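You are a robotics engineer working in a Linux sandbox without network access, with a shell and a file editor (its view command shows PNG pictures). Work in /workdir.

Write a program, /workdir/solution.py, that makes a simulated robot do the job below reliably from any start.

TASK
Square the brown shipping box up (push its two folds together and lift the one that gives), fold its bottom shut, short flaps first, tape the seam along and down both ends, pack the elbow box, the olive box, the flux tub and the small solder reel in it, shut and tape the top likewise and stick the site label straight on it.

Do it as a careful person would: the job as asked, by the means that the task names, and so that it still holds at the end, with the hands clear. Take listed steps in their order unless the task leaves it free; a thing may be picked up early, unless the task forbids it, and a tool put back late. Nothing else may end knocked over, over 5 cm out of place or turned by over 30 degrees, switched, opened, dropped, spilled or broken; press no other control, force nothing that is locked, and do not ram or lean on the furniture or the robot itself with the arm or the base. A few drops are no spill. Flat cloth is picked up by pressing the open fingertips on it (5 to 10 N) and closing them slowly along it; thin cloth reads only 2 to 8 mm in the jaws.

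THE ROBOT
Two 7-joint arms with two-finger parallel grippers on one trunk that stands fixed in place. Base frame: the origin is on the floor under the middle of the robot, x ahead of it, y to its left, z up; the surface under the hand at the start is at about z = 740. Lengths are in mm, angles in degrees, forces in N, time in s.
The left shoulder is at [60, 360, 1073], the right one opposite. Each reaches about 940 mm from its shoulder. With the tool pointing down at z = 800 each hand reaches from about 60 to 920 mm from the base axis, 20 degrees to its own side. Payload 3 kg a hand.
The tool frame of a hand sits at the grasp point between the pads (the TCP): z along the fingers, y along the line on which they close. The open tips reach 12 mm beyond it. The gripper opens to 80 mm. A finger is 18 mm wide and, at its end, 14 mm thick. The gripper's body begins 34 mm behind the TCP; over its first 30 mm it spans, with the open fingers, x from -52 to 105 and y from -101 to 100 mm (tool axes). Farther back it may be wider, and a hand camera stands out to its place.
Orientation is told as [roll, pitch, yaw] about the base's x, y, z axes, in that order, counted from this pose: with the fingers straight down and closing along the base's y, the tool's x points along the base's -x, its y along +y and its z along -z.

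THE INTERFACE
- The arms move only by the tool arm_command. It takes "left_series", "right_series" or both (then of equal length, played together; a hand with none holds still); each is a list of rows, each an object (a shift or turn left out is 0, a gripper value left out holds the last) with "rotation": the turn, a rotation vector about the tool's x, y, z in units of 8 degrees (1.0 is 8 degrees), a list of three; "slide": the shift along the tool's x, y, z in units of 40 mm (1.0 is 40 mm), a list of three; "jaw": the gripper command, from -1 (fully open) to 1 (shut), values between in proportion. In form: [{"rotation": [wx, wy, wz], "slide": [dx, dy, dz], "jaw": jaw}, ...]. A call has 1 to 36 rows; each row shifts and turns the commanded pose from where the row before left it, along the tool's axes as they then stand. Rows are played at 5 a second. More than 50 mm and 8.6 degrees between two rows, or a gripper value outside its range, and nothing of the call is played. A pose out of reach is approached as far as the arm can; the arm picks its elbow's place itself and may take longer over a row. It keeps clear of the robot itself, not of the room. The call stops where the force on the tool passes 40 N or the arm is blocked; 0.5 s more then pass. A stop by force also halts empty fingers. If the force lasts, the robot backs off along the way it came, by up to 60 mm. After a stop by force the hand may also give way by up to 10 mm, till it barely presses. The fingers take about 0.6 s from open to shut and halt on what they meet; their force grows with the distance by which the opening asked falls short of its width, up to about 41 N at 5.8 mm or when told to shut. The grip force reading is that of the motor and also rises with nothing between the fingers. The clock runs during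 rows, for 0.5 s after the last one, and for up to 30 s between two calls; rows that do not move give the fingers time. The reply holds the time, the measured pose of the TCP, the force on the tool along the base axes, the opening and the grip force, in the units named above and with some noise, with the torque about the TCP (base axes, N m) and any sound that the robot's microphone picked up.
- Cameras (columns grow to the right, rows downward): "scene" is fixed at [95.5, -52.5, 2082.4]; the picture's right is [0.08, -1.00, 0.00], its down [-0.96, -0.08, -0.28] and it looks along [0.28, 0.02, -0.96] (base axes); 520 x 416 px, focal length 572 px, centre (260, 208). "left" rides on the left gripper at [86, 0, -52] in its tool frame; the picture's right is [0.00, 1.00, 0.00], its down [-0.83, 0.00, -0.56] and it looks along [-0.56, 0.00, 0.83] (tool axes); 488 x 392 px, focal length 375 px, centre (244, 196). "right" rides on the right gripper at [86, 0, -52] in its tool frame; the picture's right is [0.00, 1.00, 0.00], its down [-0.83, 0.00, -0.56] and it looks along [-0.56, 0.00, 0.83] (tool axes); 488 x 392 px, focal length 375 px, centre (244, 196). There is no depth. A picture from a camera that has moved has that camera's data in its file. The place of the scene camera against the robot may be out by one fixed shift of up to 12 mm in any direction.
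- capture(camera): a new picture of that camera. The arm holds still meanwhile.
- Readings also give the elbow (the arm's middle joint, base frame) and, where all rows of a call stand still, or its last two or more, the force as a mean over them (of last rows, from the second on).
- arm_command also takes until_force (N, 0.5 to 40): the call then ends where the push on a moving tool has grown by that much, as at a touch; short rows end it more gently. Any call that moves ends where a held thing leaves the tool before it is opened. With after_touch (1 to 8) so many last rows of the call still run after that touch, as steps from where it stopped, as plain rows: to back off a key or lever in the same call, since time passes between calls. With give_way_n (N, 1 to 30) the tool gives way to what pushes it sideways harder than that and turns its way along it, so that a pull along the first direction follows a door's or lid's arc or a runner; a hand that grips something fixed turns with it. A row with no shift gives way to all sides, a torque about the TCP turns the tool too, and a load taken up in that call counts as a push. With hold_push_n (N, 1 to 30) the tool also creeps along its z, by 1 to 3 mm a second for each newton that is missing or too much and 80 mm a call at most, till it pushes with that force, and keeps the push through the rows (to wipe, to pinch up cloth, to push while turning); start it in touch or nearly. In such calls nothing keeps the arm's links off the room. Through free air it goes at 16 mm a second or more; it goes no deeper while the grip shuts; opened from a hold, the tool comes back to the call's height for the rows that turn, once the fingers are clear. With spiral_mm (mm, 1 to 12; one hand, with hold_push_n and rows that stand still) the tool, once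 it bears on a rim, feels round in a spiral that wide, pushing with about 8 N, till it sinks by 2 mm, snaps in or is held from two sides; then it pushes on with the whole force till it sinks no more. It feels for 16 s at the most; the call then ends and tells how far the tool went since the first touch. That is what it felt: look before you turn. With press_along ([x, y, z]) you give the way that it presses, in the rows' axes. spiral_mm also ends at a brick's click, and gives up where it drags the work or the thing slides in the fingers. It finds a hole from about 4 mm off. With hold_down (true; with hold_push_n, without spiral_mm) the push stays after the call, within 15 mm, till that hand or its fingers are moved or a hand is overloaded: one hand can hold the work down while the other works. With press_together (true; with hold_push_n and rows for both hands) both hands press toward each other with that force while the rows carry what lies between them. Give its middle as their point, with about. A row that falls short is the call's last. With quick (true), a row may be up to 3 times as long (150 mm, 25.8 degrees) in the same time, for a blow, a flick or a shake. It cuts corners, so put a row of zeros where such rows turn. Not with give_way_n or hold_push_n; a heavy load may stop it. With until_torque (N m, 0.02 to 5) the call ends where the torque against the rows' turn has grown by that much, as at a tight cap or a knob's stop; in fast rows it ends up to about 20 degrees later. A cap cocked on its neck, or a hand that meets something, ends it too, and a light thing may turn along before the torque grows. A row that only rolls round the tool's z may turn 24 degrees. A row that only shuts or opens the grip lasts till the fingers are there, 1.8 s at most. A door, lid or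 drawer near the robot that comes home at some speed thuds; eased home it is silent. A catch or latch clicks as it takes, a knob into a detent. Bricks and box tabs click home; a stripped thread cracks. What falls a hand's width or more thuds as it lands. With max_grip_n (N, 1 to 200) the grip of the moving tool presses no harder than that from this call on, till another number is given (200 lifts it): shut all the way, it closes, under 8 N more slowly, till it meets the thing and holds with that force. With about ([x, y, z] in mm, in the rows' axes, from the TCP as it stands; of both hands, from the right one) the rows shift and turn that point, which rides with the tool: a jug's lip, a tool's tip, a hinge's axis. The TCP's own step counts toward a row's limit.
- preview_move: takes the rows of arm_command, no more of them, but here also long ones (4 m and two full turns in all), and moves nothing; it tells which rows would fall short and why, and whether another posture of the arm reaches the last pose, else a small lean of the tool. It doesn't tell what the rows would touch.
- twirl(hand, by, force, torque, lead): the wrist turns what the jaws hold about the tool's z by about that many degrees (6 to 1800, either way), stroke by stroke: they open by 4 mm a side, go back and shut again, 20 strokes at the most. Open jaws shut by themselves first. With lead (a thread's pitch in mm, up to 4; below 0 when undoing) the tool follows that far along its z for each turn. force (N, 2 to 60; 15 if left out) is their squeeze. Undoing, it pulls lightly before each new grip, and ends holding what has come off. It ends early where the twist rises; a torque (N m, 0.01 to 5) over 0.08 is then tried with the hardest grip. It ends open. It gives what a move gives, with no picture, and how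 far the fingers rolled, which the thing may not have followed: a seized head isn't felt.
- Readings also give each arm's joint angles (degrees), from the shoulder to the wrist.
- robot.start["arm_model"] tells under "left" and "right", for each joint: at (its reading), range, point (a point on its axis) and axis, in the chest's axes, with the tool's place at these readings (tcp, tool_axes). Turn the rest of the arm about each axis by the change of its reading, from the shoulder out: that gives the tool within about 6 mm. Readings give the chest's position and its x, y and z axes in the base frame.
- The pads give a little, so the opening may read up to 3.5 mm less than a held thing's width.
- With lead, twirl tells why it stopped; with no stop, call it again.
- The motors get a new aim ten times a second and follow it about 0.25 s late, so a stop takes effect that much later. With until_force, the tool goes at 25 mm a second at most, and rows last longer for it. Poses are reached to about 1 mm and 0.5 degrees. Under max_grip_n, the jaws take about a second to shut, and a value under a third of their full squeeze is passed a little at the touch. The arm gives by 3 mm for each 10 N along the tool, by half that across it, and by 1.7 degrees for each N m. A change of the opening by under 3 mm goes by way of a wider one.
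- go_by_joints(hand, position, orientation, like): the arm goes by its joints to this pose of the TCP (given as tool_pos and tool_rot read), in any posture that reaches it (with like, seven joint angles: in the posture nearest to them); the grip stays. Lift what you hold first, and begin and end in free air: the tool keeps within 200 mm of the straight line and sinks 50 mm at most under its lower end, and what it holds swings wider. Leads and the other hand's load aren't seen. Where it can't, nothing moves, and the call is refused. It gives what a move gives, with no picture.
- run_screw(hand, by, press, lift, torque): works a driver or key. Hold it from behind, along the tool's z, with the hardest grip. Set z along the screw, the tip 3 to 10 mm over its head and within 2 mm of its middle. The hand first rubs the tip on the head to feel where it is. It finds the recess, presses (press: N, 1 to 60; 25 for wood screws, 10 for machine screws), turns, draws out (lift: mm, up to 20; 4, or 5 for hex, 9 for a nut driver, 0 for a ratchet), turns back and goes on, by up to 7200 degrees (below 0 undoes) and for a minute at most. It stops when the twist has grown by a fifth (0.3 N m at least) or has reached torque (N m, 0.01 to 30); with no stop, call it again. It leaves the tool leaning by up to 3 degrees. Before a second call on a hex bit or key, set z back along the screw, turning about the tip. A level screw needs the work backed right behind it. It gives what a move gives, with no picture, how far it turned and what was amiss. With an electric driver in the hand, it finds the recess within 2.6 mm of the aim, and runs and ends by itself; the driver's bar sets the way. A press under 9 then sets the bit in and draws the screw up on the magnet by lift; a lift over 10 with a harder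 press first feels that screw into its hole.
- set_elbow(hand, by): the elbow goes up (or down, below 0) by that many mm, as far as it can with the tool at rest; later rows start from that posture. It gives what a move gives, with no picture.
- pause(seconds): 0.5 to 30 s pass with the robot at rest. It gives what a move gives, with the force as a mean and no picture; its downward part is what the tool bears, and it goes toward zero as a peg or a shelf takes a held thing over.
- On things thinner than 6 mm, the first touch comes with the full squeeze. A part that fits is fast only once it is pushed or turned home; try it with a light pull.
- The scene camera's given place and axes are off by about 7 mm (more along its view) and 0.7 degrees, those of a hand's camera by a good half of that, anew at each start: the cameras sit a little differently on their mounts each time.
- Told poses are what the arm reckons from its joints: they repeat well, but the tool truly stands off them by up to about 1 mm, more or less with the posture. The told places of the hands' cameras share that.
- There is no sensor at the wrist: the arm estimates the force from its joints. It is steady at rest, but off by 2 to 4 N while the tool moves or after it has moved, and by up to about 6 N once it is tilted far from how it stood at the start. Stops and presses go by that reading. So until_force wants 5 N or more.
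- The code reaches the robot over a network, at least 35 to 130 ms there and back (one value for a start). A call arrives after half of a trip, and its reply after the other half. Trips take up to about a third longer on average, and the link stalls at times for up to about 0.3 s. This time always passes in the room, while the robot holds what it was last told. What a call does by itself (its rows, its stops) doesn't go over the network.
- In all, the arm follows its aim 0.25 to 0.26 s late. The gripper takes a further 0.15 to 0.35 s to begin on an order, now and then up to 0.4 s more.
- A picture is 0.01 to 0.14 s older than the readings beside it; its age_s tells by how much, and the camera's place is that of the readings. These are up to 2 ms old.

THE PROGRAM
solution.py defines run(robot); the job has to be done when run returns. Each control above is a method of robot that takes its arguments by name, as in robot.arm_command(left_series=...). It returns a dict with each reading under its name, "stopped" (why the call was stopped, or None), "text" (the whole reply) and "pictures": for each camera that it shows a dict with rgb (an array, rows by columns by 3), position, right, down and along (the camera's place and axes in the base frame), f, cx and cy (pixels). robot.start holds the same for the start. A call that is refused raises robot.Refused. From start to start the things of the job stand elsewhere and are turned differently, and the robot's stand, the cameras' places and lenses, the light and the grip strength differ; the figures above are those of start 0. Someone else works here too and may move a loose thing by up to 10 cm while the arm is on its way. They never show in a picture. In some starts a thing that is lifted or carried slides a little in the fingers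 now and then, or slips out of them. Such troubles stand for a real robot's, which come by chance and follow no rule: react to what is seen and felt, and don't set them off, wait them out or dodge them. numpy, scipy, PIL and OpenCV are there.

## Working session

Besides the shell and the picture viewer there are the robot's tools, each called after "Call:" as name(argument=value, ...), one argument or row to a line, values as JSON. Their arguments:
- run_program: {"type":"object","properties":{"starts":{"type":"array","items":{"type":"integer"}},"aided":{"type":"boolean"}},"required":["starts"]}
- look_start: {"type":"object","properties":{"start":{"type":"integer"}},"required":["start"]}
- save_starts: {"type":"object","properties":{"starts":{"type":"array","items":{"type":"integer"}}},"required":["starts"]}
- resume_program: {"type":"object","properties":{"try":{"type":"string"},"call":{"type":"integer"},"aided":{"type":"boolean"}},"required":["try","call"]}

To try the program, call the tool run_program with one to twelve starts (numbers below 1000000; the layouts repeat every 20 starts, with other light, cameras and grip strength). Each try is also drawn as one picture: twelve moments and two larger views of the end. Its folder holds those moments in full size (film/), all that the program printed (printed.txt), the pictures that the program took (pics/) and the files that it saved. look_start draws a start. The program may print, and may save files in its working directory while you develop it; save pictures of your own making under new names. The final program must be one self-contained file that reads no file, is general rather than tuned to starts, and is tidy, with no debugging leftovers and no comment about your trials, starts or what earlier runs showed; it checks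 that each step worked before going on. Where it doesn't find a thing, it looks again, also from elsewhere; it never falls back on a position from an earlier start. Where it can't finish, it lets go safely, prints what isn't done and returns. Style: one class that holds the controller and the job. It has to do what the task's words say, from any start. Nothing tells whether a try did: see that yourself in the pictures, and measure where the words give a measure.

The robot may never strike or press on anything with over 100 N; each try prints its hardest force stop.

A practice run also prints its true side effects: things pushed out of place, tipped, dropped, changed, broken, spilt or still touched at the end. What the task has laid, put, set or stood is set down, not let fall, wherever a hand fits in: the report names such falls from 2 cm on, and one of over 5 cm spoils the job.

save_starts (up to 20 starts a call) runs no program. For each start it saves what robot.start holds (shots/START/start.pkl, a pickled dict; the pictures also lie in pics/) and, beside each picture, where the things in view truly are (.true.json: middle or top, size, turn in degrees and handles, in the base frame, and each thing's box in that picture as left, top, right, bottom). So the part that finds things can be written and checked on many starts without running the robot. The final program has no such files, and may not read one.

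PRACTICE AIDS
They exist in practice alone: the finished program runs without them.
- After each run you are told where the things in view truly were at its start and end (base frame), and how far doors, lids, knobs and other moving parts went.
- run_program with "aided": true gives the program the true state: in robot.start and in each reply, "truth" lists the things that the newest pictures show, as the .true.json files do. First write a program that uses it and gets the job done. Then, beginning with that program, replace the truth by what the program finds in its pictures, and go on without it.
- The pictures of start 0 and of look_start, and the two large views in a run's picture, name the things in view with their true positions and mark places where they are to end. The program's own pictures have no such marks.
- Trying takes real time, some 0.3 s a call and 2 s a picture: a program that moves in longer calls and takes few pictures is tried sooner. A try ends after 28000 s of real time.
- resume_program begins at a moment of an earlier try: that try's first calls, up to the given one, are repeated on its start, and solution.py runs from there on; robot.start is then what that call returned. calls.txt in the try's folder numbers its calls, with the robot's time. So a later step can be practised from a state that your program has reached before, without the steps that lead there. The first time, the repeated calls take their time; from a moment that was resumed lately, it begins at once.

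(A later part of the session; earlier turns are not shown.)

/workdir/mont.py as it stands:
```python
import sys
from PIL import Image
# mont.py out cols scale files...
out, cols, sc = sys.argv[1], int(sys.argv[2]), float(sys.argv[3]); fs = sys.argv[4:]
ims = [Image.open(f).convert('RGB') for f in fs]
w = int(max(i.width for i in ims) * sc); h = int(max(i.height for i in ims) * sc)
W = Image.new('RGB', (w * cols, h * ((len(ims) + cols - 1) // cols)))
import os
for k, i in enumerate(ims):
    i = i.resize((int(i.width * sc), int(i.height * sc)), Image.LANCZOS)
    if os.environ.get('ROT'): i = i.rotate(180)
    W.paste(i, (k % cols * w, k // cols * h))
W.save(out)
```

Call:
run_program(
  starts=[3,11,5,7,0,6,14,4],
)

```text
start 3: the program ran to its end; ended at 330 s after 150 calls; force stops 0; side effects: none; picture: runs/086_start3/film.png
truly, at the start (base frame, mm): elbow box middle [404.0, 86.0, 764.0], turned 96.0 degrees; brown shipping box inside top [401.0, -185.0, 828.0], turned -74.0 degrees; olive box middle [484.0, 192.0, 760.0], turned 96.0 degrees; flux tub middle [394.0, 186.0, 764.0], turned 96.0 degrees; small solder reel middle [494.0, 91.0, 759.0], turned 96.0 degrees; site label middle [663.0, 139.0, 815.0], turned -66.0 degrees; label feeder middle [686.0, 149.0, 777.0], turned -66.0 degrees; order tray middle [444.0, 136.0, 746.0], turned 96.0 degrees; brown shipping box back top flap middle [580.0, -311.0, 752.0], turned to 0.0 degrees (shut 90.0, open 0.0); brown shipping box back wall middle [490.0, -337.0, 752.0], turned to 178.0 degrees (shut 90.0, open 0.0); shipping box leaflet middle [870.0, -298.0, 873.0], turned -103.0 degrees; brown shipping box back bottom flap middle [399.0, -362.0, 752.0], turned to 0.0 degrees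 (shut 90.0, open 0.0); red tape gun middle [533.0, -552.0, 769.0], turned -18.0 degrees; brown shipping box front top flap middle [535.0, -148.0, 742.0], turned to 0.0 degrees (shut 90.0, open 0.0); brown shipping box left top flap middle [521.0, -115.0, 749.0], turned to 0.0 degrees (shut 90.0, open 0.0); brown shipping box left wall middle [435.0, -139.0, 749.0], turned to 2.0 degrees (shut 90.0, open 0.0)
truly, at the end (base frame, mm): brown shipping box middle [405.0, -152.0, 876.0], turned -93.0 degrees; elbow box middle [404.0, 86.0, 764.0], turned 96.0 degrees; brown shipping box inside top [491.0, -156.0, 921.0], turned -93.0 degrees; olive box middle [484.0, 192.0, 760.0], turned 96.0 degrees; flux tub middle [394.0, 186.0, 764.0], turned 96.0 degrees; small solder reel middle [494.0, 91.0, 759.0], turned 96.0 degrees; site label middle [663.0, 139.0, 815.0], turned -66.0 degrees; brown shipping box right bottom flap middle [487.0, -234.0, 922.0], turned to 92.1 degrees (shut 90.0, open 0.0); brown shipping box right wall middle [485.0, -277.0, 876.0], turned to 90.3 degrees (shut 90.0, open 0.0); red tape gun middle [545.0, -571.0, 769.0], turned -17.0 degrees; brown shipping box front bottom flap middle [448.0, -154.0, 927.0], turned to 90.4 degrees (shut 90.0, open 0.0); brown shipping box back bottom flap middle [535.0, -157.0, 927.0], turned to 90.3 degrees (shut 90.0, open 0.0); brown shipping box right top flap middle [485.0, -277.0, 787.0], turned to -0.0 degrees (shut 90.0, open 0.0); brown shipping box left wall middle [498.0, -34.0, 876.0], turned to 90.3 degrees (shut 90.0, open 0.0); order tray middle [444.0, 136.0, 746.0], turned 96.0 degrees; brown shipping box left bottom flap middle [496.0, -77.0, 922.0], turned to 91.7 degrees (shut 90.0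, open 0.0)
truly, parts that move: brown shipping box back top flap turns from 90 (shut) to 0 (open) degrees: 0 at the start, -1.1 to 0.9 on the way, 0.8 at the end; brown shipping box back wall turns from 90 (shut) to 0 (open) degrees: 178 at the start, 49.5 to 178 on the way, 89.7 at the end; brown shipping box back bottom flap turns from 90 (shut) to 0 (open) degrees: 0 at the start, 0 to 90.4 on the way, 90.3 at the end; brown shipping box front top flap turns from 90 (shut) to 0 (open) degrees: 0 at the start, 0 to 2.4 on the way, 0.9 at the end; brown shipping box left top flap turns from 90 (shut) to 0 (open) degrees: 0 at the start, 0 to 0 on the way, 0 at the end; brown shipping box left wall turns from 90 (shut) to 0 (open) degrees: 2 at the start, 2 to 130.5 on the way, 90.3 at the end; brown shipping box front bottom flap turns from 90 (shut) to 0 (open) degrees: 0 at the start, 0 to 90.4 on the way, 90.4 at the end; brown shipping box left bottom flap turns from 90 (shut) to 0 (open) degrees: 0 at the start, 0 to 149.1 on the way, 91.7 at the end
TROUBLE tape its bottom the tape does not run the whole way ['tape_bottom:1020']

start 11: the program ran to its end; ended at 854 s after 334 calls; force stops 0; side effects: none; picture: runs/086_start11/film.png
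truly, at the start (base frame, mm): elbow box middle [444.0, 267.0, 764.0], turned -168.0 degrees; brown shipping box inside top [425.0, -90.0, 828.0], turned -86.0 degrees; flux tub middle [346.0, 246.0, 764.0], turned -168.0 degrees; small solder reel middle [429.0, 356.0, 759.0], turned -168.0 degrees; site label middle [614.0, 183.0, 815.0], turned -96.0 degrees; shipping box leaflet middle [800.0, -133.0, 873.0], turned -96.0 degrees; order tray middle [390.0, 301.0, 746.0], turned -168.0 degrees; brown shipping box back top flap middle [576.0, -248.0, 752.0], turned to 0.0 degrees (shut 90.0, open 0.0); brown shipping box front top flap middle [563.0, -79.0, 742.0], turned to 0.0 degrees (shut 90.0, open 0.0); brown shipping box left top flap middle [556.0, -44.0, 749.0], turned to 0.0 degrees (shut 90.0, open 0.0); brown shipping box back wall middle [482.0, -255.0, 752.0], turned to 178.0 degrees (shut 90.0, open 0.0); brown shipping box right wall middle [485.0, -291.0, 745.0], turned to 2.0 degrees (shut 90.0, open 0.0); brown shipping box left wall middle [466.0, -51.0, 749.0], turned to 2.0 degrees (shut 90.0, open 0.0); label feeder middle [639.0, 180.0, 777.0], turned -96.0 degrees; brown shipping box back bottom flap middle [389.0, -263.0, 752.0], turned to 0.0 degrees (shut 90.0, open 0.0); brown shipping box front bottom flap middle [375.0, -93.0, 742.0], turned to 0.0 degrees (shut 90.0, open 0.0)
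truly, at the end (base frame, mm): brown shipping box middle [577.0, -161.0, 792.0], turned -89.0 degrees; site label middle [445.0, -164.0, 845.0], turned 180.0 degrees; red tape gun middle [519.0, -442.0, 769.0], turned 2.0 degrees; brown shipping box right top flap middle [492.0, -239.0, 839.0], turned to 89.9 degrees (shut 90.0, open 0.0); order tray middle [390.0, 301.0, 746.0], turned -168.0 degrees; brown shipping box right wall middle [491.0, -282.0, 792.0], turned to 91.4 degrees (shut 90.0, open 0.0); label feeder middle [639.0, 180.0, 777.0], turned -96.0 degrees
truly, parts that move: brown shipping box back top flap turns from 90 (shut) to 0 (open) degrees: 0 at the start, -42.3 to 90.3 on the way, 90.2 at the end; brown shipping box front top flap turns from 90 (shut) to 0 (open) degrees: 0 at the start, -43.1 to 90.3 on the way, 90.1 at the end; brown shipping box left top flap turns from 90 (shut) to 0 (open) degrees: 0 at the start, 0 to 143.1 on the way, 89.9 at the end; brown shipping box back wall turns from 90 (shut) to 0 (open) degrees: 178 at the start, 49.4 to 178 on the way, 88.6 at the end; brown shipping box right wall turns from 90 (shut) to 0 (open) degrees: 2 at the start, 2 to 130.6 on the way, 91.4 at the end; brown shipping box left wall turns from 90 (shut) to 0 (open) degrees: 2 at the start, 2 to 130.6 on the way, 91.4 at the end; brown shipping box back bottom flap turns from 90 (shut) to 0 (open) degrees: 0 at the start, 0 to 90.3 on the way, 90 at the end; brown shipping box front bottom flap turns from 90 (shut) to 0 (open) degrees: 0 at the start, 0 to 90.3 on the way, 90 at the end
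DONE

start 5: the program ran to its end; ended at 242 s after 104 calls; force stops 0; side effects: order box back bottom is still touched; order box front bottom is still touched; order gun is still touched; picture: runs/086_start5/film.png
truly, at the start (base frame, mm): elbow box middle [335.0, 120.0, 764.0], turned 68.0 degrees; brown shipping box inside top [389.0, -219.0, 828.0], turned -83.0 degrees; olive box middle [455.0, 177.0, 760.0], turned 68.0 degrees; flux tub middle [373.0, 213.0, 764.0], turned 68.0 degrees; small solder reel middle [417.0, 82.0, 759.0], turned 68.0 degrees; site label middle [597.0, 27.0, 815.0], turned -69.0 degrees; label feeder middle [621.0, 36.0, 777.0], turned -69.0 degrees; brown shipping box back top flap middle [546.0, -372.0, 752.0], turned to 0.0 degrees (shut 90.0, open 0.0); brown shipping box back wall middle [453.0, -383.0, 752.0], turned to 178.0 degrees (shut 90.0, open 0.0); order tray middle [394.0, 145.0, 746.0], turned 68.0 degrees; brown shipping box front top flap middle [526.0, -203.0, 742.0], turned to 0.0 degrees (shut 90.0, open 0.0); brown shipping box left top flap middle [518.0, -168.0, 749.0], turned to 0.0 degrees (shut 90.0, open 0.0); brown shipping box back bottom flap middle [360.0, -394.0, 752.0], turned to 0.0 degrees (shut 90.0, open 0.0); brown shipping box left wall middle [429.0, -179.0, 749.0], turned to 2.0 degrees (shut 90.0, open 0.0); red tape gun middle [451.0, -627.0, 769.0], turned 13.0 degrees; shipping box leaflet middle [865.0, -195.0, 873.0], turned -86.0 degrees
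truly, at the end (base frame, mm): brown shipping box middle [401.0, -197.0, 876.0], turned -95.0 degrees; elbow box middle [335.0, 120.0, 764.0], turned 68.0 degrees; brown shipping box inside top [487.0, -203.0, 921.0], turned -95.0 degrees; olive box middle [455.0, 177.0, 760.0], turned 68.0 degrees; flux tub middle [373.0, 213.0, 764.0], turned 68.0 degrees; small solder reel middle [417.0, 82.0, 759.0], turned 68.0 degrees; site label middle [597.0, 27.0, 815.0], turned -69.0 degrees; brown shipping box right bottom flap middle [480.0, -280.0, 923.0], turned to 90.3 degrees (shut 90.0, open 0.0); brown shipping box back bottom flap middle [531.0, -204.0, 927.0], turned to 90.3 degrees (shut 90.0, open 0.0); brown shipping box front bottom flap middle [444.0, -200.0, 927.0], turned to 90.3 degrees (shut 90.0, open 0.0); brown shipping box left bottom flap middle [495.0, -123.0, 923.0], turned to 90.1 degrees (shut 90.0, open 0.0); red tape gun middle [504.0, -68.0, 1027.0], turned 78.0 degrees; brown shipping box left wall middle [497.0, -80.0, 876.0], turned to 91.0 degrees (shut 90.0, open 0.0); brown shipping box front top flap middle [403.0, -197.0, 783.0], turned to 3.5 degrees (shut 90.0, open 0.0); brown shipping box left top flap middle [497.0, -80.0, 786.0], turned to 0.0 degrees (shut 90.0, open 0.0); label feeder middle [621.0, 36.0, 777.0], turned -69.0 degrees
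truly, parts that move: brown shipping box back top flap turns from 90 (shut) to 0 (open) degrees: 0 at the start, -1 to 0 on the way, -1 at the end; brown shipping box back wall turns from 90 (shut) to 0 (open) degrees: 178 at the start, 49.3 to 178 on the way, 89 at the end; brown shipping box front top flap turns from 90 (shut) to 0 (open) degrees: 0 at the start, 0 to 3.5 on the way, 3.5 at the end; brown shipping box left top flap turns from 90 (shut) to 0 (open) degrees: 0 at the start, 0 to 0 on the way, 0 at the end; brown shipping box back bottom flap turns from 90 (shut) to 0 (open) degrees: 0 at the start, 0 to 90.3 on the way, 90.3 at the end; brown shipping box left wall turns from 90 (shut) to 0 (open) degrees: 2 at the start, 2 to 130.7 on the way, 91 at the end; brown shipping box front bottom flap turns from 90 (shut) to 0 (open) degrees: 0 at the start, 0 to 90.3 on the way, 90.3 at the end; brown shipping box left bottom flap turns from 90 (shut) to 0 (open) degrees: 0 at the start, 0 to 148.4 on the way, 90.1 at the end
TROUBLE tape its bottom the tape does not stick ['tape_bottom:1020', 'tape:1014', 'run_tape:983', 'start_tape:929']

start 7: the program ran to its end; ended at 290 s after 137 calls; force stops 0; side effects: order box back bottom is still touched; order box front bottom is still touched; order gun is still touched; picture: runs/086_start7/film.png
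truly, at the start (base frame, mm): elbow box middle [401.0, 276.0, 764.0], turned -23.0 degrees; brown shipping box inside top [419.0, -178.0, 828.0], turned -64.0 degrees; olive box middle [456.0, 155.0, 760.0], turned -23.0 degrees; flux tub middle [493.0, 237.0, 764.0], turned -23.0 degrees; small solder reel middle [362.0, 194.0, 759.0], turned -23.0 degrees; site label middle [638.0, 89.0, 815.0], turned -62.0 degrees; order tray middle [425.0, 217.0, 746.0], turned -23.0 degrees; label feeder middle [661.0, 101.0, 777.0], turned -62.0 degrees; shipping box leaflet middle [831.0, -236.0, 873.0], turned -83.0 degrees; brown shipping box back top flap middle [618.0, -270.0, 752.0], turned to 0.0 degrees (shut 90.0, open 0.0); brown shipping box back wall middle [534.0, -311.0, 752.0], turned to 178.0 degrees (shut 90.0, open 0.0); brown shipping box front top flap middle [544.0, -117.0, 742.0], turned to 0.0 degrees (shut 90.0, open 0.0); brown shipping box left top flap middle [525.0, -87.0, 749.0], turned to 0.0 degrees (shut 90.0, open 0.0); brown shipping box left wall middle [444.0, -127.0, 749.0], turned to 2.0 degrees (shut 90.0, open 0.0); brown shipping box back bottom flap middle [449.0, -352.0, 752.0], turned to 0.0 degrees (shut 90.0, open 0.0); brown shipping box front bottom flap middle [375.0, -199.0, 742.0], turned to 0.0 degrees (shut 90.0, open 0.0)
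truly, at the end (base frame, mm): brown shipping box middle [405.0, -156.0, 876.0], turned -94.0 degrees; elbow box middle [401.0, 276.0, 764.0], turned -23.0 degrees; brown shipping box inside top [492.0, -162.0, 921.0], turned -94.0 degrees; olive box middle [456.0, 155.0, 760.0], turned -23.0 degrees; flux tub middle [493.0, 237.0, 764.0], turned -23.0 degrees; small solder reel middle [362.0, 194.0, 759.0], turned -23.0 degrees; site label middle [638.0, 89.0, 815.0], turned -62.0 degrees; brown shipping box left bottom flap middle [499.0, -81.0, 922.0], turned to 91.5 degrees (shut 90.0, open 0.0); brown shipping box left wall middle [501.0, -38.0, 876.0], turned to 91.8 degrees (shut 90.0, open 0.0); brown shipping box back bottom flap middle [536.0, -160.0, 927.0], turned to 90.3 degrees (shut 90.0, open 0.0); brown shipping box front bottom flap middle [448.0, -159.0, 927.0], turned to 90.3 degrees (shut 90.0, open 0.0); brown shipping box back wall middle [579.0, -163.0, 876.0], turned to 88.2 degrees (shut 90.0, open 0.0); red tape gun middle [480.0, -384.0, 1042.0], turned 83.0 degrees; brown shipping box left top flap middle [501.0, -38.0, 786.0], turned to 0.0 degrees (shut 90.0, open 0.0); brown shipping box right bottom flap middle [484.0, -238.0, 922.0], turned to 91.2 degrees (shut 90.0, open 0.0); brown shipping box front top flap middle [405.0, -156.0, 783.0], turned to 0.4 degrees (shut 90.0, open 0.0)
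truly, parts that move: brown shipping box back top flap turns from 90 (shut) to 0 (open) degrees: 0 at the start, -1.1 to 1 on the way, 0.9 at the end; brown shipping box back wall turns from 90 (shut) to 0 (open) degrees: 178 at the start, 49.6 to 178 on the way, 88.2 at the end; brown shipping box front top flap turns from 90 (shut) to 0 (open) degrees: 0 at the start, 0 to 2.3 on the way, 0.4 at the end; brown shipping box left top flap turns from 90 (shut) to 0 (open) degrees: 0 at the start, 0 to 0 on the way, 0 at the end; brown shipping box left wall turns from 90 (shut) to 0 (open) degrees: 2 at the start, 2 to 130.4 on the way, 91.8 at the end; brown shipping box back bottom flap turns from 90 (shut) to 0 (open) degrees: 0 at the start, 0 to 90.3 on the way, 90.3 at the end; brown shipping box front bottom flap turns from 90 (shut) to 0 (open) degrees: 0 at the start, 0 to 90.3 on the way, 90.3 at the end; brown shipping box left bottom flap turns from 90 (shut) to 0 (open) degrees: 0 at the start, 0 to 151 on the way, 91.5 at the end
TROUBLE tape its bottom the tape does not stick ['tape_bottom:1020', 'tape:1014', 'run_tape:989', 'end_tape:964']

start 0: the program ran to its end; ended at 469 s after 185 calls; force stops 0; side effects: flux tub was let fall 3 cm into its place; picture: runs/086_start0/film.png
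truly, at the start (base frame, mm): elbow box middle [354.0, 299.0, 764.0], turned 6.0 degrees; brown shipping box inside top [384.0, -153.0, 828.0], turned -73.0 degrees; olive box middle [461.0, 220.0, 760.0], turned 6.0 degrees; flux tub middle [454.0, 310.0, 764.0], turned 6.0 degrees; small solder reel middle [359.0, 209.0, 759.0], turned 6.0 degrees; site label middle [590.0, 61.0, 815.0], turned -108.0 degrees; brown shipping box front top flap middle [517.0, -112.0, 742.0], turned to 0.0 degrees (shut 90.0, open 0.0); brown shipping box left top flap middle [503.0, -80.0, 749.0], turned to 0.0 degrees (shut 90.0, open 0.0); brown shipping box back top flap middle [567.0, -275.0, 752.0], turned to 0.0 degrees (shut 90.0, open 0.0); brown shipping box left wall middle [417.0, -106.0, 749.0], turned to 2.0 degrees (shut 90.0, open 0.0); label feeder middle [615.0, 53.0, 777.0], turned -108.0 degrees; brown shipping box back wall middle [477.0, -302.0, 752.0], turned to 178.0 degrees (shut 90.0, open 0.0); order tray middle [404.0, 259.0, 746.0], turned 6.0 degrees; shipping box leaflet middle [854.0, -196.0, 873.0], turned -93.0 degrees; brown shipping box left bottom flap middle [331.0, -133.0, 749.0], turned to 0.0 degrees (shut 90.0, open 0.0); brown shipping box front bottom flap middle [337.0, -167.0, 742.0], turned to 0.0 degrees (shut 90.0, open 0.0)
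truly, at the end (base frame, mm): brown shipping box middle [580.0, -184.0, 792.0], turned -90.0 degrees; elbow box middle [533.0, -176.0, 764.0], turned 0.0 degrees; brown shipping box inside top [494.0, -184.0, 748.0], turned -90.0 degrees; olive box middle [459.0, -180.0, 759.0], turned -91.0 degrees; flux tub middle [470.0, 314.0, 764.0], turned 6.0 degrees; small solder reel middle [359.0, 209.0, 759.0], turned 6.0 degrees; site label middle [590.0, 61.0, 815.0], turned -108.0 degrees; order tray middle [404.0, 259.0, 746.0], turned 6.0 degrees; brown shipping box right top flap middle [494.0, -303.0, 882.0], turned to 0.8 degrees (shut 90.0, open 0.0); label feeder middle [615.0, 53.0, 777.0], turned -108.0 degrees; brown shipping box left top flap middle [493.0, -60.0, 882.0], turned to -0.3 degrees (shut 90.0, open 0.0); red tape gun middle [527.0, -548.0, 769.0], turned -9.0 degrees; black van tray middle [615.0, 605.0, 755.0], turned -90.0 degrees; brown shipping box right wall middle [494.0, -304.0, 792.0], turned to 91.2 degrees (shut 90.0, open 0.0); brown shipping box back top flap middle [391.0, -180.0, 883.0], turned to -22.1 degrees (shut 90.0, open 0.0); brown shipping box front top flap middle [597.0, -184.0, 883.0], turned to -22.7 degrees (shut 90.0, open 0.0)
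truly, parts that move: brown shipping box front top flap turns from 90 (shut) to 0 (open) degrees: 0 at the start, -43.5 to 2.7 on the way, -22.7 at the end; brown shipping box left top flap turns from 90 (shut) to 0 (open) degrees: 0 at the start, -0.3 to 0 on the way, -0.3 at the end; brown shipping box back top flap turns from 90 (shut) to 0 (open) degrees: 0 at the start, -42.4 to 0.9 on the way, -22.1 at the end; brown shipping box left wall turns from 90 (shut) to 0 (open) degrees: 2 at the start, 2 to 129.2 on the way, 91.2 at the end; brown shipping box back wall turns from 90 (shut) to 0 (open) degrees: 178 at the start, 50.8 to 178 on the way, 88.8 at the end; brown shipping box left bottom flap turns from 90 (shut) to 0 (open) degrees: 0 at the start, 0 to 147.3 on the way, 89.9 at the end; brown shipping box front bottom flap turns from 90 (shut) to 0 (open) degrees: 0 at the start, 0 to 90.3 on the way, 90.2 at the end; brown shipping box back bottom flap turns from 90 (shut) to 0 (open) degrees: 0 at the start, 0 to 90.3 on the way, 90 at the end
TROUBLE pack the flux tub stopped in row 7 (left hand): the held thing left the tool; the commanded pose is now the measured one ['<lambda>:1175', 'pack:1089']

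start 6: the program ran to its end; ended at 849 s after 337 calls; force stops 0; side effects: none; picture: runs/086_start6/film.png
truly, at the start (base frame, mm): elbow box middle [452.0, 174.0, 764.0], turned -82.0 degrees; brown shipping box inside top [454.0, -149.0, 828.0], turned -87.0 degrees; olive box middle [375.0, 66.0, 760.0], turned -82.0 degrees; flux tub middle [465.0, 75.0, 764.0], turned -82.0 degrees; site label middle [598.0, 82.0, 815.0], turned -104.0 degrees; brown shipping box back top flap middle [603.0, -310.0, 752.0], turned to 0.0 degrees (shut 90.0, open 0.0); shipping box leaflet middle [849.0, -226.0, 873.0], turned -100.0 degrees; brown shipping box back wall middle [509.0, -316.0, 752.0], turned to 178.0 degrees (shut 90.0, open 0.0); label feeder middle [623.0, 76.0, 777.0], turned -104.0 degrees; brown shipping box front top flap middle [593.0, -141.0, 742.0], turned to 0.0 degrees (shut 90.0, open 0.0); brown shipping box left top flap middle [587.0, -106.0, 749.0], turned to 0.0 degrees (shut 90.0, open 0.0); brown shipping box back bottom flap middle [415.0, -321.0, 752.0], turned to 0.0 degrees (shut 90.0, open 0.0); brown shipping box left wall middle [497.0, -111.0, 749.0], turned to 2.0 degrees (shut 90.0, open 0.0); red tape gun middle [495.0, -530.0, 769.0], turned 11.0 degrees; order tray middle [413.0, 124.0, 746.0], turned -82.0 degrees; brown shipping box front bottom flap middle [405.0, -152.0, 742.0], turned to 0.0 degrees (shut 90.0, open 0.0)
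truly, at the end (base frame, mm): brown shipping box middle [578.0, -159.0, 792.0], turned -90.0 degrees; site label middle [448.0, -175.0, 845.0], turned -180.0 degrees; red tape gun middle [495.0, -530.0, 769.0], turned 12.0 degrees; brown shipping box right top flap middle [492.0, -237.0, 839.0], turned to 90.8 degrees (shut 90.0, open 0.0); brown shipping box right wall middle [491.0, -280.0, 792.0], turned to 91.2 degrees (shut 90.0, open 0.0); order tray middle [413.0, 124.0, 746.0], turned -82.0 degrees
truly, parts that move: brown shipping box back top flap turns from 90 (shut) to 0 (open) degrees: 0 at the start, -42.4 to 90.3 on the way, 90.3 at the end; brown shipping box back wall turns from 90 (shut) to 0 (open) degrees: 178 at the start, 50.5 to 178 on the way, 88.8 at the end; brown shipping box front top flap turns from 90 (shut) to 0 (open) degrees: 0 at the start, -43.1 to 90.3 on the way, 90.2 at the end; brown shipping box left top flap turns from 90 (shut) to 0 (open) degrees: 0 at the start, 0 to 146.2 on the way, 90 at the end; brown shipping box back bottom flap turns from 90 (shut) to 0 (open) degrees: 0 at the start, 0 to 90.3 on the way, 90 at the end; brown shipping box left wall turns from 90 (shut) to 0 (open) degrees: 2 at the start, 2 to 129.5 on the way, 91.2 at the end; brown shipping box front bottom flap turns from 90 (shut) to 0 (open) degrees: 0 at the start, 0 to 90.3 on the way, 90 at the end; brown shipping box left bottom flap turns from 90 (shut) to 0 (open) degrees: 0 at the start, 0 to 149.8 on the way, 89.7 at the end
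DONE

start 14: the program ran to its end; ended at 529 s after 210 calls; force stops 0; side effects: none; picture: runs/086_start14/film.png
truly, at the start (base frame, mm): elbow box middle [438.0, 370.0, 764.0], turned -73.0 degrees; brown shipping box inside top [375.0, -33.0, 828.0], turned -92.0 degrees; olive box middle [382.0, 251.0, 760.0], turned -73.0 degrees; flux tub middle [468.0, 275.0, 764.0], turned -73.0 degrees; small solder reel middle [351.0, 348.0, 759.0], turned -73.0 degrees; site label middle [599.0, 202.0, 815.0], turned -101.0 degrees; brown shipping box left top flap middle [510.0, -2.0, 749.0], turned to 0.0 degrees (shut 90.0, open 0.0); brown shipping box front top flap middle [513.0, -38.0, 742.0], turned to 0.0 degrees (shut 90.0, open 0.0); brown shipping box left wall middle [420.0, 0.0, 749.0], turned to 2.0 degrees (shut 90.0, open 0.0); brown shipping box back top flap middle [508.0, -207.0, 752.0], turned to 0.0 degrees (shut 90.0, open 0.0); brown shipping box left bottom flap middle [331.0, 3.0, 749.0], turned to 0.0 degrees (shut 90.0, open 0.0); brown shipping box back wall middle [414.0, -204.0, 752.0], turned to 178.0 degrees (shut 90.0, open 0.0); brown shipping box front bottom flap middle [326.0, -32.0, 742.0], turned to 0.0 degrees (shut 90.0, open 0.0); brown shipping box back bottom flap middle [320.0, -202.0, 752.0], turned to 0.0 degrees (shut 90.0, open 0.0); order tray middle [409.0, 314.0, 746.0], turned -73.0 degrees; label feeder middle [625.0, 197.0, 777.0], turned -101.0 degrees
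truly, at the end (base frame, mm): brown shipping box middle [576.0, -159.0, 792.0], turned -89.0 degrees; elbow box middle [531.0, -159.0, 764.0], turned 1.0 degrees; brown shipping box inside top [489.0, -161.0, 748.0], turned -89.0 degrees; olive box middle [453.0, -159.0, 760.0], turned -178.0 degrees; flux tub middle [522.0, -158.0, 804.0], turned -11.0 degrees; small solder reel middle [351.0, 348.0, 759.0], turned -73.0 degrees; site label middle [599.0, 202.0, 815.0], turned -101.0 degrees; order tray middle [409.0, 314.0, 746.0], turned -73.0 degrees; label feeder middle [625.0, 197.0, 777.0], turned -101.0 degrees; brown shipping box right top flap middle [491.0, -281.0, 882.0], turned to -0.0 degrees (shut 90.0, open 0.0); red tape gun middle [497.0, -479.0, 769.0], turned -18.0 degrees; brown shipping box left wall middle [487.0, -37.0, 792.0], turned to 90.9 degrees (shut 90.0, open 0.0); brown shipping box left top flap middle [487.0, -37.0, 882.0], turned to 0.0 degrees (shut 90.0, open 0.0); brown shipping box right wall middle [490.0, -281.0, 792.0], turned to 90.9 degrees (shut 90.0, open 0.0); brown shipping box back top flap middle [386.0, -159.0, 883.0], turned to -21.6 degrees (shut 90.0, open 0.0); black van tray middle [615.0, 705.0, 755.0], turned -90.0 degrees
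truly, parts that move: brown shipping box left top flap turns from 90 (shut) to 0 (open) degrees: 0 at the start, 0 to 0 on the way, 0 at the end; brown shipping box front top flap turns from 90 (shut) to 0 (open) degrees: 0 at the start, -43.6 to 4.3 on the way, -22.7 at the end; brown shipping box left wall turns from 90 (shut) to 0 (open) degrees: 2 at the start, 2 to 130.8 on the way, 90.9 at the end; brown shipping box back top flap turns from 90 (shut) to 0 (open) degrees: 0 at the start, -42 to 1.4 on the way, -21.6 at the end; brown shipping box left bottom flap turns from 90 (shut) to 0 (open) degrees: 0 at the start, 0 to 147.8 on the way, 89.9 at the end; brown shipping box back wall turns from 90 (shut) to 0 (open) degrees: 178 at the start, 49.2 to 178 on the way, 89.1 at the end; brown shipping box front bottom flap turns from 90 (shut) to 0 (open) degrees: 0 at the start, 0 to 90.3 on the way, 90.2 at the end; brown shipping box back bottom flap turns from 90 (shut) to 0 (open) degrees: 0 at the start, 0 to 90.3 on the way, 90 at the end
TROUBLE pack the small solder reel a pose was out of reach ['<lambda>:1175', 'pack:1085', 'pick:1074']

start 4: the program ran to its end; ended at 74 s after 30 calls; force stops 1, the hardest at 40 N; side effects: none; picture: runs/086_start4/film.png
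truly, at the start (base frame, mm): brown shipping box middle [688.0, -158.0, 742.0], turned -66.0 degrees; elbow box middle [593.0, 217.0, 764.0], turned -87.0 degrees; brown shipping box inside top [647.0, -177.0, 828.0], turned -66.0 degrees; olive box middle [508.0, 116.0, 760.0], turned -87.0 degrees; flux tub middle [598.0, 117.0, 764.0], turned -87.0 degrees; small solder reel middle [503.0, 217.0, 759.0], turned -87.0 degrees; site label middle [760.0, 102.0, 815.0], turned -109.0 degrees; brown shipping box left bottom flap middle [591.0, -163.0, 749.0], turned to 0.0 degrees (shut 90.0, open 0.0); brown shipping box front bottom flap middle [602.0, -197.0, 742.0], turned to 0.0 degrees (shut 90.0, open 0.0); order tray middle [550.0, 170.0, 746.0], turned -87.0 degrees; brown shipping box left wall middle [673.0, -126.0, 749.0], turned to 2.0 degrees (shut 90.0, open 0.0); brown shipping box back bottom flap middle [672.0, -352.0, 752.0], turned to 0.0 degrees (shut 90.0, open 0.0); label feeder middle [785.0, 93.0, 777.0], turned -109.0 degrees; brown shipping box back wall middle [757.0, -313.0, 752.0], turned to 178.0 degrees (shut 90.0, open 0.0); brown shipping box left top flap middle [755.0, -89.0, 749.0], turned to 0.0 degrees (shut 90.0, open 0.0); brown shipping box front top flap middle [773.0, -120.0, 742.0], turned to 0.0 degrees (shut 90.0, open 0.0)
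truly, at the end (base frame, mm): brown shipping box middle [520.0, -210.0, 742.0], turned -90.0 degrees; elbow box middle [593.0, 217.0, 764.0], turned -87.0 degrees; olive box middle [508.0, 116.0, 760.0], turned -87.0 degrees; flux tub middle [598.0, 117.0, 764.0], turned -87.0 degrees; small solder reel middle [503.0, 217.0, 759.0], turned -87.0 degrees; site label middle [760.0, 102.0, 815.0], turned -109.0 degrees; brown shipping box left wall middle [521.0, -109.0, 827.0], turned to 76.3 degrees (shut 90.0, open 0.0); brown shipping box right wall middle [520.0, -352.0, 826.0], turned to 76.3 degrees (shut 90.0, open 0.0); brown shipping box left top flap middle [611.0, -109.0, 827.0], turned to -0.0 degrees (shut 90.0, open 0.0); brown shipping box left bottom flap middle [431.0, -108.0, 827.0], turned to -0.0 degrees (shut 90.0, open 0.0); brown shipping box right bottom flap middle [430.0, -352.0, 826.0], turned to 0.0 degrees (shut 90.0, open 0.0); brown shipping box right top flap middle [610.0, -353.0, 826.0], turned to 0.0 degrees (shut 90.0, open 0.0); brown shipping box back wall middle [520.0, -251.0, 911.0], turned to 103.7 degrees (shut 90.0, open 0.0); brown shipping box back bottom flap middle [426.0, -250.0, 911.0], turned to 0.0 degrees (shut 90.0, open 0.0); brown shipping box back top flap middle [614.0, -251.0, 911.0], turned to 0.0 degrees (shut 90.0, open 0.0); brown shipping box front top flap middle [614.0, -211.0, 742.0], turned to 0.1 degrees (shut 90.0, open 0.0)
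truly, parts that move: brown shipping box left bottom flap turns from 90 (shut) to 0 (open) degrees: 0 at the start, 0 to 0 on the way, -0 at the end; brown shipping box front bottom flap turns from 90 (shut) to 0 (open) degrees: 0 at the start, 0 to 0.1 on the way, 0.1 at the end; brown shipping box left wall turns from 90 (shut) to 0 (open) degrees: 2 at the start, 2 to 130.9 on the way, 76.3 at the end; brown shipping box back bottom flap turns from 90 (shut) to 0 (open) degrees: 0 at the start, 0 to 0 on the way, 0 at the end; brown shipping box back wall turns from 90 (shut) to 0 (open) degrees: 178 at the start, 49.1 to 178 on the way, 103.7 at the end; brown shipping box left top flap turns from 90 (shut) to 0 (open) degrees: 0 at the start, 0 to 0 on the way, -0 at the end; brown shipping box front top flap turns from 90 (shut) to 0 (open) degrees: 0 at the start, 0 to 0.1 on the way, 0.1 at the end; brown shipping box back top flap turns from 90 (shut) to 0 (open) degrees: 0 at the start, 0 to 0 on the way, 0 at the end
TROUBLE square the box up stopped in row 20 (left hand): the force on the tool passed its limit at 40 N (the readings are from after the stop); the commanded pose is now the measured one ['square_up:649', 'move_both:269']
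```

```bash
cd /workdir; echo "--- 5"; sed -n '/sight_gun/,$p' runs/086_start5/log.txt | cut -c1-130 | sed 's/bear_on_wall:[0-9]*//' | awk 'NR<7 || NR%3==0'; for s in 7 3; do echo "--- $s"; grep -m1 sight_gun runs/086_start$s/log.txt; sed -n '/tape_seam/,$p' runs/086_start$s/log.txt | cut -c1-130| sed 's/bear_on_wall:[0-9]*//'; done
```

```text
--- 5
[77 sight_gun:1234] gun reach 267.1 [-25.1  32.5 264.1] grip 25.9
[80 swing:1224] swing left [ 42.  31.  37.  95. -62.  87. -52.] [ 93.  28. -25.  97. -37.  71. -64.]
[82 run_tape:980] roller [-161.1   40. ] [-160.6   40.3   -1.1] 21.8 [ 0.1 -2.9 -4. ] [ 1.1 -0.2 -0.5] 
[85 start_tape:927] roller [-146.1  -45.     3. ] [-144.5  -45.1    0.2] 21.8 [-1.  -1.5 -2.2] [ 2.1  0.9 13.2] 
[86 start_tape:928] roller [-128.1  -45.     3. ] [-133.9  -45.3    0.2] 21.8 [-0.1  1.7 -3.3] [ 3.2  0.  14.3] 
[87 ]    wall (-45.0, 6) [-133.7  -46. ] pry 1.1 [ 0.8  3.7 -3.8] 
[90 ]    wall (-45.0, 6) [-132.4  -44.4] pry 4.4 [ 0.2  3.9 -4.8] 
[93 ]    wall (-45.0, 6) [-130.7  -44.6] pry 7.8 [ 0.6  4.3 -3.8] 
[96 ]    wall (-45.0, 6) [-132.6  -44.9] pry 11.9 [ 0.4  4.3 -5.4] 
[99 ]    wall (-45.0, 6) [-136.9  -43.3] pry 16.4 [ 0.8  5.  -4.3] 
[102 ]    wall (-45.0, 6) [-140.7  -43.1] pry 20.6 [ 0.   7.1 -1. ] 
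TROUBLE tape its bottom the tape does not stick ['tape_bottom:1020', 'tape:1014', 'run_tape:983', 'start_tape:929']
--- 7
[76 sight_gun:1234] gun reach 267.3 [-23.   32.5 264.6] grip 24.3
[102 tape_seam:944] roller [ 60.   7. -15.] [55.4 13.3  1.7] 22.0 [2.3 3.7 3.7] [0.  0.2 1.4] rip, rip, rip, rip
[103 tape_seam:948] roller [115.9   6.  -18. ] [111.8  12.4   1.8] 22.0 [2.9 2.8 3.7] [ 0.2 -0.1  0.9] rip, rip
[106 end_tape:956] roller [112.   8. -78.] [113.8   8.3   0.6] 22.0 [ 1.9  1.4 -0.7] [-1.7  1.3 16.1] rip
[107 end_tape:959] roller [147.1  -2.  -78. ] [149.   -2.4   0.5] 22.0 [ 2.7  0.2 -5.2] [-1.4  0.9 16.1] 
[108 ]    wall (-9, 2) [147.3  -8.4] pry 0.3 [ 3.7  1.  -4.7] 
[109 ]    wall (-9, 2) [145.2  -9.2] pry 0.3 [ 4.1  1.1 -4.8] 
[110 ]    wall (-9, 2) [143.7  -8.8] pry 0.3 [ 3.7  0.3 -5.2] 
[111 ]    wall (-9, 2) [141.9  -8.9] pry 0.3 [ 3.3  0.  -5.4] 
[112 ]    wall (-9, 2) [139.8  -9.8] pry 0.3 [ 2.8 -0.3 -4.2] 
[113 ]    wall (-9, 2) [139.1 -11.6] pry 0.8 [ 2.8 -0.8 -5.2] 
[114 ]    wall (-9, 2) [137.9 -12.2] pry 1.4 [ 3.2 -0.6 -5.6] 
[115 ]    wall (-9, 2) [138.9 -15.9] pry 3.1 [ 2.5 -1.2 -6.2] 
[116 ]    wall (-9, 2) [138.7 -14. ] pry 4.2 [ 2.5 -1.8 -5.1] 
[117 ]    wall (-9, 2) [138.1 -12.1] pry 4.7 [ 2.9 -1.7 -3.9] 
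[118 ]    wall (-9, 2) [138.4 -13.2] pry 6.1 [ 3.1 -1.3 -4.4] 
[119 ]    wall (-9, 2) [138.9 -14.5] pry 7.2 [ 4.1  0.7 -5.3] 
[120 ]    wall (-9, 2) [139.4 -13.8] pry 8.3 [ 3.2 -0.2 -4.6] 
[121 ]    wall (-9, 2) [139.8 -13.6] pry 9.4 [ 2.9 -0.2 -5.2] 
[122 ]    wall (-9, 2) [139.5 -12. ] pry 10.0 [ 2.5 -1.3 -5.6] 
[123 ]    wall (-9, 2) [138.7 -10. ] pry 10.3 [ 1.7 -1.6 -6.2] 
[124 ]    wall (-9, 2) [139.4 -13.6] pry 11.4 [ 2.3 -1.2 -5.4] 
[125 ]    wall (-9, 2) [140.1 -14. ] pry 12.5 [ 1.5 -1.3 -5.5] 
[126 ]    wall (-9, 2) [140.9 -13.5] pry 13.6 [ 1.8 -1.3 -5.3] 
[127 ]    wall (-9, 2) [141.5 -13.4] pry 14.7 [ 2.6 -2.3 -4.3] 
[128 ]    wall (-9, 2) [141.7 -11.8] pry 15.3 [ 2.4 -2.8 -3.9] 
[129 ]    wall (-9, 2) [141.5 -12.8] pry 16.1 [ 2.7 -2.  -3.5] 
[130 ]    wall (-9, 2) [141.2 -11. ] pry 16.7 [ 3.2 -2.1 -3.8] 
[131 ]    wall (-9, 2) [141.4 -11.1] pry 17.2 [ 3.1 -2.5 -4. ] 
[132 ]    wall (-9, 2) [143.  -13.1] pry 18.3 [ 3.1 -2.2 -4.5] 
[133 ]    wall (-9, 2) [144.3 -13.8] pry 19.4 [ 3.2 -1.8 -4.2] 
[134 ]    wall (-9, 2) [144.4 -11.6] pry 20.0 [ 2.9 -2.2 -4.8] 
[135 ]    wall (-9, 2) [145.2 -11.9] pry 20.8 [ 2.5 -2.6 -4.2] 
[136 ]    wall (-9, 2) [145.8 -12. ] pry 21.9 [ 2.3 -1.1 -4.9] 
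[137 ]    wall (-9, 2) [147.1 -12.9] pry 23.1 [ 2.3 -1.2 -5.9] 
TROUBLE tape its bottom the tape does not stick ['tape_bottom:1020', 'tape:1014', 'run_tape:989', 'end_tape:964']
--- 3
[77 sight_gun:1234] gun reach 266.3 [-24.6  32.5 263.3] grip 24.7
[103 tape_seam:944] roller [ 60.   7. -15.] [51.8 12.3  1.3] 22.1 [1.4 1.9 3.2] [0.  2.8 2.5] snap, rip, rip
[104 tape_seam:948] roller [122.1   6.  -18. ] [112.9  11.2   1.1] 22.3 [2.6 1.2 5. ] [0.4 2.5 2. ] rip, rip
[107 end_tape:956] roller [112.   8. -78.] [110.6   6.9  -0.7] 22.3 [ 3.1 -0.4 -3. ] [-1.7  1.6 10.7] rip, rip, rip
[108 end_tape:959] roller [147.1  -2.  -78. ] [145.8  -2.8  -0.6] 22.1 [ 2.3 -1.4 -7.9] [-1.6  1.2  9.9] 
[109 ]    wall (-9, 2) [145.6  -9. ] pry 0.8 [ 2.6 -0.4 -6.6] 
[110 ]    wall (-9, 2) [143.4  -9.1] pry 0.8 [ 2.2 -1.4 -7.1] 
[111 ]    wall (-9, 2) [141.4  -8.9] pry 0.8 [ 2.1 -1.8 -7.7] 
[112 ]    wall (-9, 2) [140.6 -12.3] pry 1.4 [ 2.1 -0.9 -7.9] 
[113 ]    wall (-9, 2) [140.  -12.4] pry 1.9 [ 2.5 -2.3 -7.3] 
[114 ]    wall (-9, 2) [140.3 -13.5] pry 3.1 [ 1.  -1.9 -6.7] 
[115 ]    wall (-9, 2) [140.  -14.3] pry 4.2 [ 1.2 -2.6 -6.4] 
[116 ]    wall (-9, 2) [140.1 -14.1] pry 5.3 [ 1.8 -3.3 -6.5] 
[117 ]    wall (-9, 2) [140.2 -11.6] pry 5.8 [ 2.8 -3.5 -5.7] 
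[118 ]    wall (-9, 2) [140.3 -14.1] pry 7.2 [ 2.3 -2.7 -7.6] 
[119 ]    wall (-9, 2) [140.9 -14.6] pry 8.3 [ 1.7 -2.  -5.1] 
[120 ]    wall (-9, 2) [140.6 -11.3] pry 8.9 [ 2.5 -1.4 -6.2] 
[121 ]    wall (-9, 2) [140.6 -13.9] pry 10.0 [ 1.9 -3.  -7.5] 
[122 ]    wall (-9, 2) [140.3 -11.7] pry 10.6 [ 2.6 -2.9 -8.7] 
[123 ]    wall (-9, 2) [141.5 -13.5] pry 11.7 [ 1.  -2.8 -7.8] 
[124 ]    wall (-9, 2) [142.8 -14.9] pry 13.1 [ 1.6 -4.8 -7. ] 
[125 ]    wall (-9, 2) [142.1 -11.2] pry 13.6 [ 1.8 -1.1 -6.5] 
[126 ]    wall (-9, 2) [143.5 -13.2] pry 14.7 [ 1.6 -2.9 -6.9] 
[127 ]    wall (-9, 2) [143.2 -11.2] pry 15.3 [ 2.3 -1.7 -6.3] 
[128 ]    wall (-9, 2) [141.9  -9.5] pry 15.3 [ 3.6 -4.8 -5.1] 
[129 ]    wall (-9, 2) [142.5 -13.6] pry 16.4 [ 2.4 -3.9 -5. ] 
[130 ]    wall (-9, 2) [143.8 -13.6] pry 17.5 [ 2.1 -2.6 -6.3] 
[131 ]    wall (-9, 2) [143.4 -11.4] pry 18.1 [ 1.  -4.7 -5.9] 
[132 ]    wall (-9, 2) [144.3 -12.1] pry 18.9 [ 1.8 -4.2 -6.5] snap, rip
[133 ]    wall (-28, 2) [145.7 -31.1] pry 20.0 [ 4.2 -5.2 -5. ] rip
[134 ]    wall (-45.0, 1) [146.8 -47.7] pry 20.6 [ 1.9 -4.3 -5.3] rip
[135 end_tape:970] roller [138.8 -45.  -41. ] [137.3 -45.3   0.7] 27.3 [ 0.9  0.8 -6.6] [-1.8  2.  11.6] 
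[136 end_tape:971] heard: snap
[136 end_tape:971] roller [211.8 -45.  -37. ] [210.1 -45.5   0.4] 27.1 [ 2.   1.7 -8.2] [-1.5  2.4 11.6] snap
[137 run_tape:990] roller [256.1  20.  -20. ] [254.7  20.3   0.7] 24.1 [ 2.3  0.8 -5.9] [-1.   1.9 11.5] 
[141 put_gun_back:866] STOP stopped in row 6 (right hand): touch [ 449.7  300.2 1149.7] [ 596.7 -605.4 1020.6]
TROUBLE tape its bottom the tape does not run the whole way ['tape_bottom:1020']
```

```bash
cd /workdir; echo --- 14; sed -n '/== 12/,$p' runs/086_start14/log.txt | cut -c1-220; echo --- 4; cat runs/086_start4/log.txt | cut -c1-220; echo --- 0;  sed -n '/== 9/,$p' runs/086_start0/log.txt | cut -c1-200; grep -h 'grip' runs/086_start{0,6,11,14}/log.txt; grep -h LIMIT runs/086_start*/log.txt | cut -c1-120
```

```text
--- 14
== 12 pack the small solder reel (call 205)
[207] found small solder reel [350.6 350.6   3.2] true None None 
[208 travel:291] LIMIT left [ 35.1 -24.5 -44.9 173.7 -36.9  29.4 -45.5]
[210 pick:1074] left hand out of reach, approached as far as the arm can: row 2 (row 2: joint 4 at its end (1 is at the shoulder); short by 9.0 mm and 0.0 degrees)
[210 pick:1074] LIMIT left [ 90.2  -2.2 -94.5 173.7 -19.5   6.7 -57. ]
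[210 pick:1074] [350 351 809] [ 90  -2 -94 174 -20   7 -57] [ 142  378 1389] [ 451 -501 1149] [-19 -26  -1 133   0  73 -20] [  -1 -341 1393]
TROUBLE pack the small solder reel a pose was out of reach ['<lambda>:1175', 'pack:1085', 'pick:1074']
--- 4
== 0 find the things (call 0)
box [ 717.8 -233.    24.9] gun [ 611.2 -603.6   25.5] label [760.2  97.1 -19.7] work [ 518.8 -160.     0. ] mount [-0.5  0.1 -0. ] [ 1.  -0.7 -5.5]
== 1 make room (call 6)
[9] found box [ 720.5 -235.7   24.6] true None None 
[11] found tape gun [ 612.4 -605.1   24.9] true None None 
[19] found tape gun [ 611.9 -603.7    5. ] true None None 
== 2 square the box up (call 19)
[21] found box [ 720.4 -236.2   24.5] true None None 
[30 square_up:649] STOP stopped in row 20 (left hand): the force on the tool passed its limit at 40 N (the readings are from after the [521.  -82.  791.1] [ 519.7 -383.8  913.2]
TROUBLE square the box up stopped in row 20 (left hand): the force on the tool passed its limit at 40 N (the readings are from after the stop); the commanded pose is now the measured one ['square_up:649', 'move_both:269'
--- 0
== 9 pack the elbow box (call 153)
[155] found elbow box [355.7 298.7   6.4] true None None 
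[156 travel:291] LIMIT left [-22.1 -29.4  47.2 173.7  40.2  33.7  -7.3]
[158 pick:1074] LIMIT left [-68.   -3.3  89.  173.5  26.2   7.4   1. ]
[163 pack:1091] STOP stopped in row 15 (left hand): touch [ 516.7 -173.7  774.8] [ 450.5 -499.7 1148.6]
== 10 pack the olive box (call 165)
[167] found olive box [460.3 219.7   7. ] true None None 
[175 pack:1091] the left forearm leant on something, up to 40 N
[175 pack:1091] STOP stopped in row 18 (left hand): the arm was blocked (forearm on something outside); the commanded pose is now t [ 465.2 -180.1  766.7] [ 450.2 -499.6 1148.8]
[176 grip:223] the left forearm leant on something, up to 10 N
[177 pack:1096] the left forearm leant on something, up to 8 N
== 11 pack the flux tub (call 177)
[179] found flux tub [454.6 310.    0. ] true None None 
[185 travel:291] STOP stopped in row 7 (left hand): the held thing left the tool; the commanded pose is now the measured one [454.6 306.  972.7] [ 450.1 -501.9 1148.4]
TROUBLE pack the flux tub stopped in row 7 (left hand): the held thing left the tool; the commanded pose is now the measured one ['<lambda>:1175', 'pack:1089']
[68 sight_gun:1234] gun reach 266.8 [-23.4  32.5 264. ] grip 40.8
[176 grip:223] the left forearm leant on something, up to 10 N
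[80 sight_gun:1234] gun reach 269.1 [-16.5  32.5 267.2] grip 42.8
[185 grip:223] STOP stopped in row 1 (left hand): the held thing left the tool; the commanded pose is now the measured one [372.7  72.4 767.6] [ 449.5 -500.  1150.6]
[197 grip:223] STOP stopped in row 1 (left hand): the held thing left the tool; the commanded pose is now the measured one [462.5  74.6 775. ] [ 449.5 -500.1 1150.6]
[246 sight_gun:1234] gun reach 269.5 [-12.8  32.5 268.1] grip 42.7
[76 sight_gun:1234] gun reach 270.0 [-16.9  32.5 268.1] grip 40.7
[243 sight_gun:1234] gun reach 269.6 [-18.1  32.5 267.5] grip 40.7
[83 sight_gun:1234] gun reach 269.1 [-13.6  32.5 267.6] grip 39.5
[156 travel:291] LIMIT left [-22.1 -29.4  47.2 173.7  40.2  33.7  -7.3]
[158 pick:1074] LIMIT left [-68.   -3.3  89.  173.5  26.2   7.4   1. ]
[177 travel:291] LIMIT left [ -47.1  -52.2   73.8  173.4   69.1   54.2 -116.7]
[179 pick:1074] LIMIT left [ -69.1  -40.4  101.3  169.1   88.7   39.4 -129.9]
[184 travel:291] LIMIT left [ -1.  -12.9  21.6 167.5  12.1  25.1 -65.2]
[186 pick:1074] LIMIT left [ -4.8   6.6  17.7 166.1 -16.1   7.8 -45.6]
[208 travel:291] LIMIT left [ 35.1 -24.5 -44.9 173.7 -36.9  29.4 -45.5]
[210 pick:1074] LIMIT left [ 90.2  -2.2 -94.5 173.7 -19.5   6.7 -57. ]
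```

```bash
cd /workdir; sed -n '/sight_gun/,/tape_seam/p' runs/086_start3/log.txt | cut -c1-120 | sed 's/bear_on_wall:[0-9]*//' | tail -14; ls runs/086_start3/pics | grep png | tail -2; python3 mont.py v/a.png 2 1 $(ls runs/086_start3/pics/*.png | tail -2); ls -d runs/08[0-4]*; grep -h -i -c tap runs/08[2-3]*/log.txt
```

```text
[89 ]    wall (-45.0, 6) [-130.3  -46.3] pry 2.5 [ 1.   4.2 -5.4] 
[90 ]    wall (-45.0, 6) [-129.5  -45.1] pry 3.6 [ 1.4  4.4 -6.8] 
[91 ]    wall (-45.0, 6) [-129.2  -45.3] pry 4.7 [ 0.9  4.6 -6.1] 
[92 ]    wall (-45.0, 6) [-128.8  -45.4] pry 5.8 [-0.4  4.  -6.7] 
[93 ]    wall (-45.0, 6) [-129.3  -44.6] pry 7.2 [ 1.6  4.  -5.3] 
[94 ]    wall (-45.0, 6) [-128.4  -45.9] pry 8.3 [ 1.6  4.9 -7.2] 
[95 ]    wall (-45.0, 6) [-127.9  -45. ] pry 9.4 [ 0.5  4.2 -6.2] rip
[96 ]    wall (-45.0, 3) [-128.2  -44.7] pry 10.0 [-0.3  4.2 -6.8] 
[97 ]    wall (-5, 3) [-130.1   -5.4] pry 11.1 [ 0.8  5.6 -5.7] rip
[98 start_tape:933] roller [-98.1  22. ] [-100.7   21.2    0.7] 21.8 [ 0.8  1.4 -6.5] [ 2.   1.  13.4] 
[99 start_tape:935] roller [-98.1  19. ] [-100.2   18.9    0.6] 21.8 [ 0.6  2.  -5.8] [ 1.9  0.8 14. ] 
[100 start_tape:935] roller [-98.1  16. ] [-100.2   18.8    0.4] 21.8 [ 0.4  1.8 -0.7] [ 1.7  0.9 13.8] 
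[101 start_tape:935] roller [-98.1  13. ] [-100.7   18.4    0.9] 22.1 [0.1 3.2 6.9] [ 2.2  0.8 13.5] 
[103 tape_seam:944] roller [ 60.   7. -15.] [51.8 12.3  1.3] 22.1 [1.4 1.9 3.2] [0.  2.8 2.5] snap, rip, rip
179_left.png
181_right.png
runs/080_start1
runs/081_start1
runs/082_start1
runs/083_start5
runs/084_start5
0
38
```

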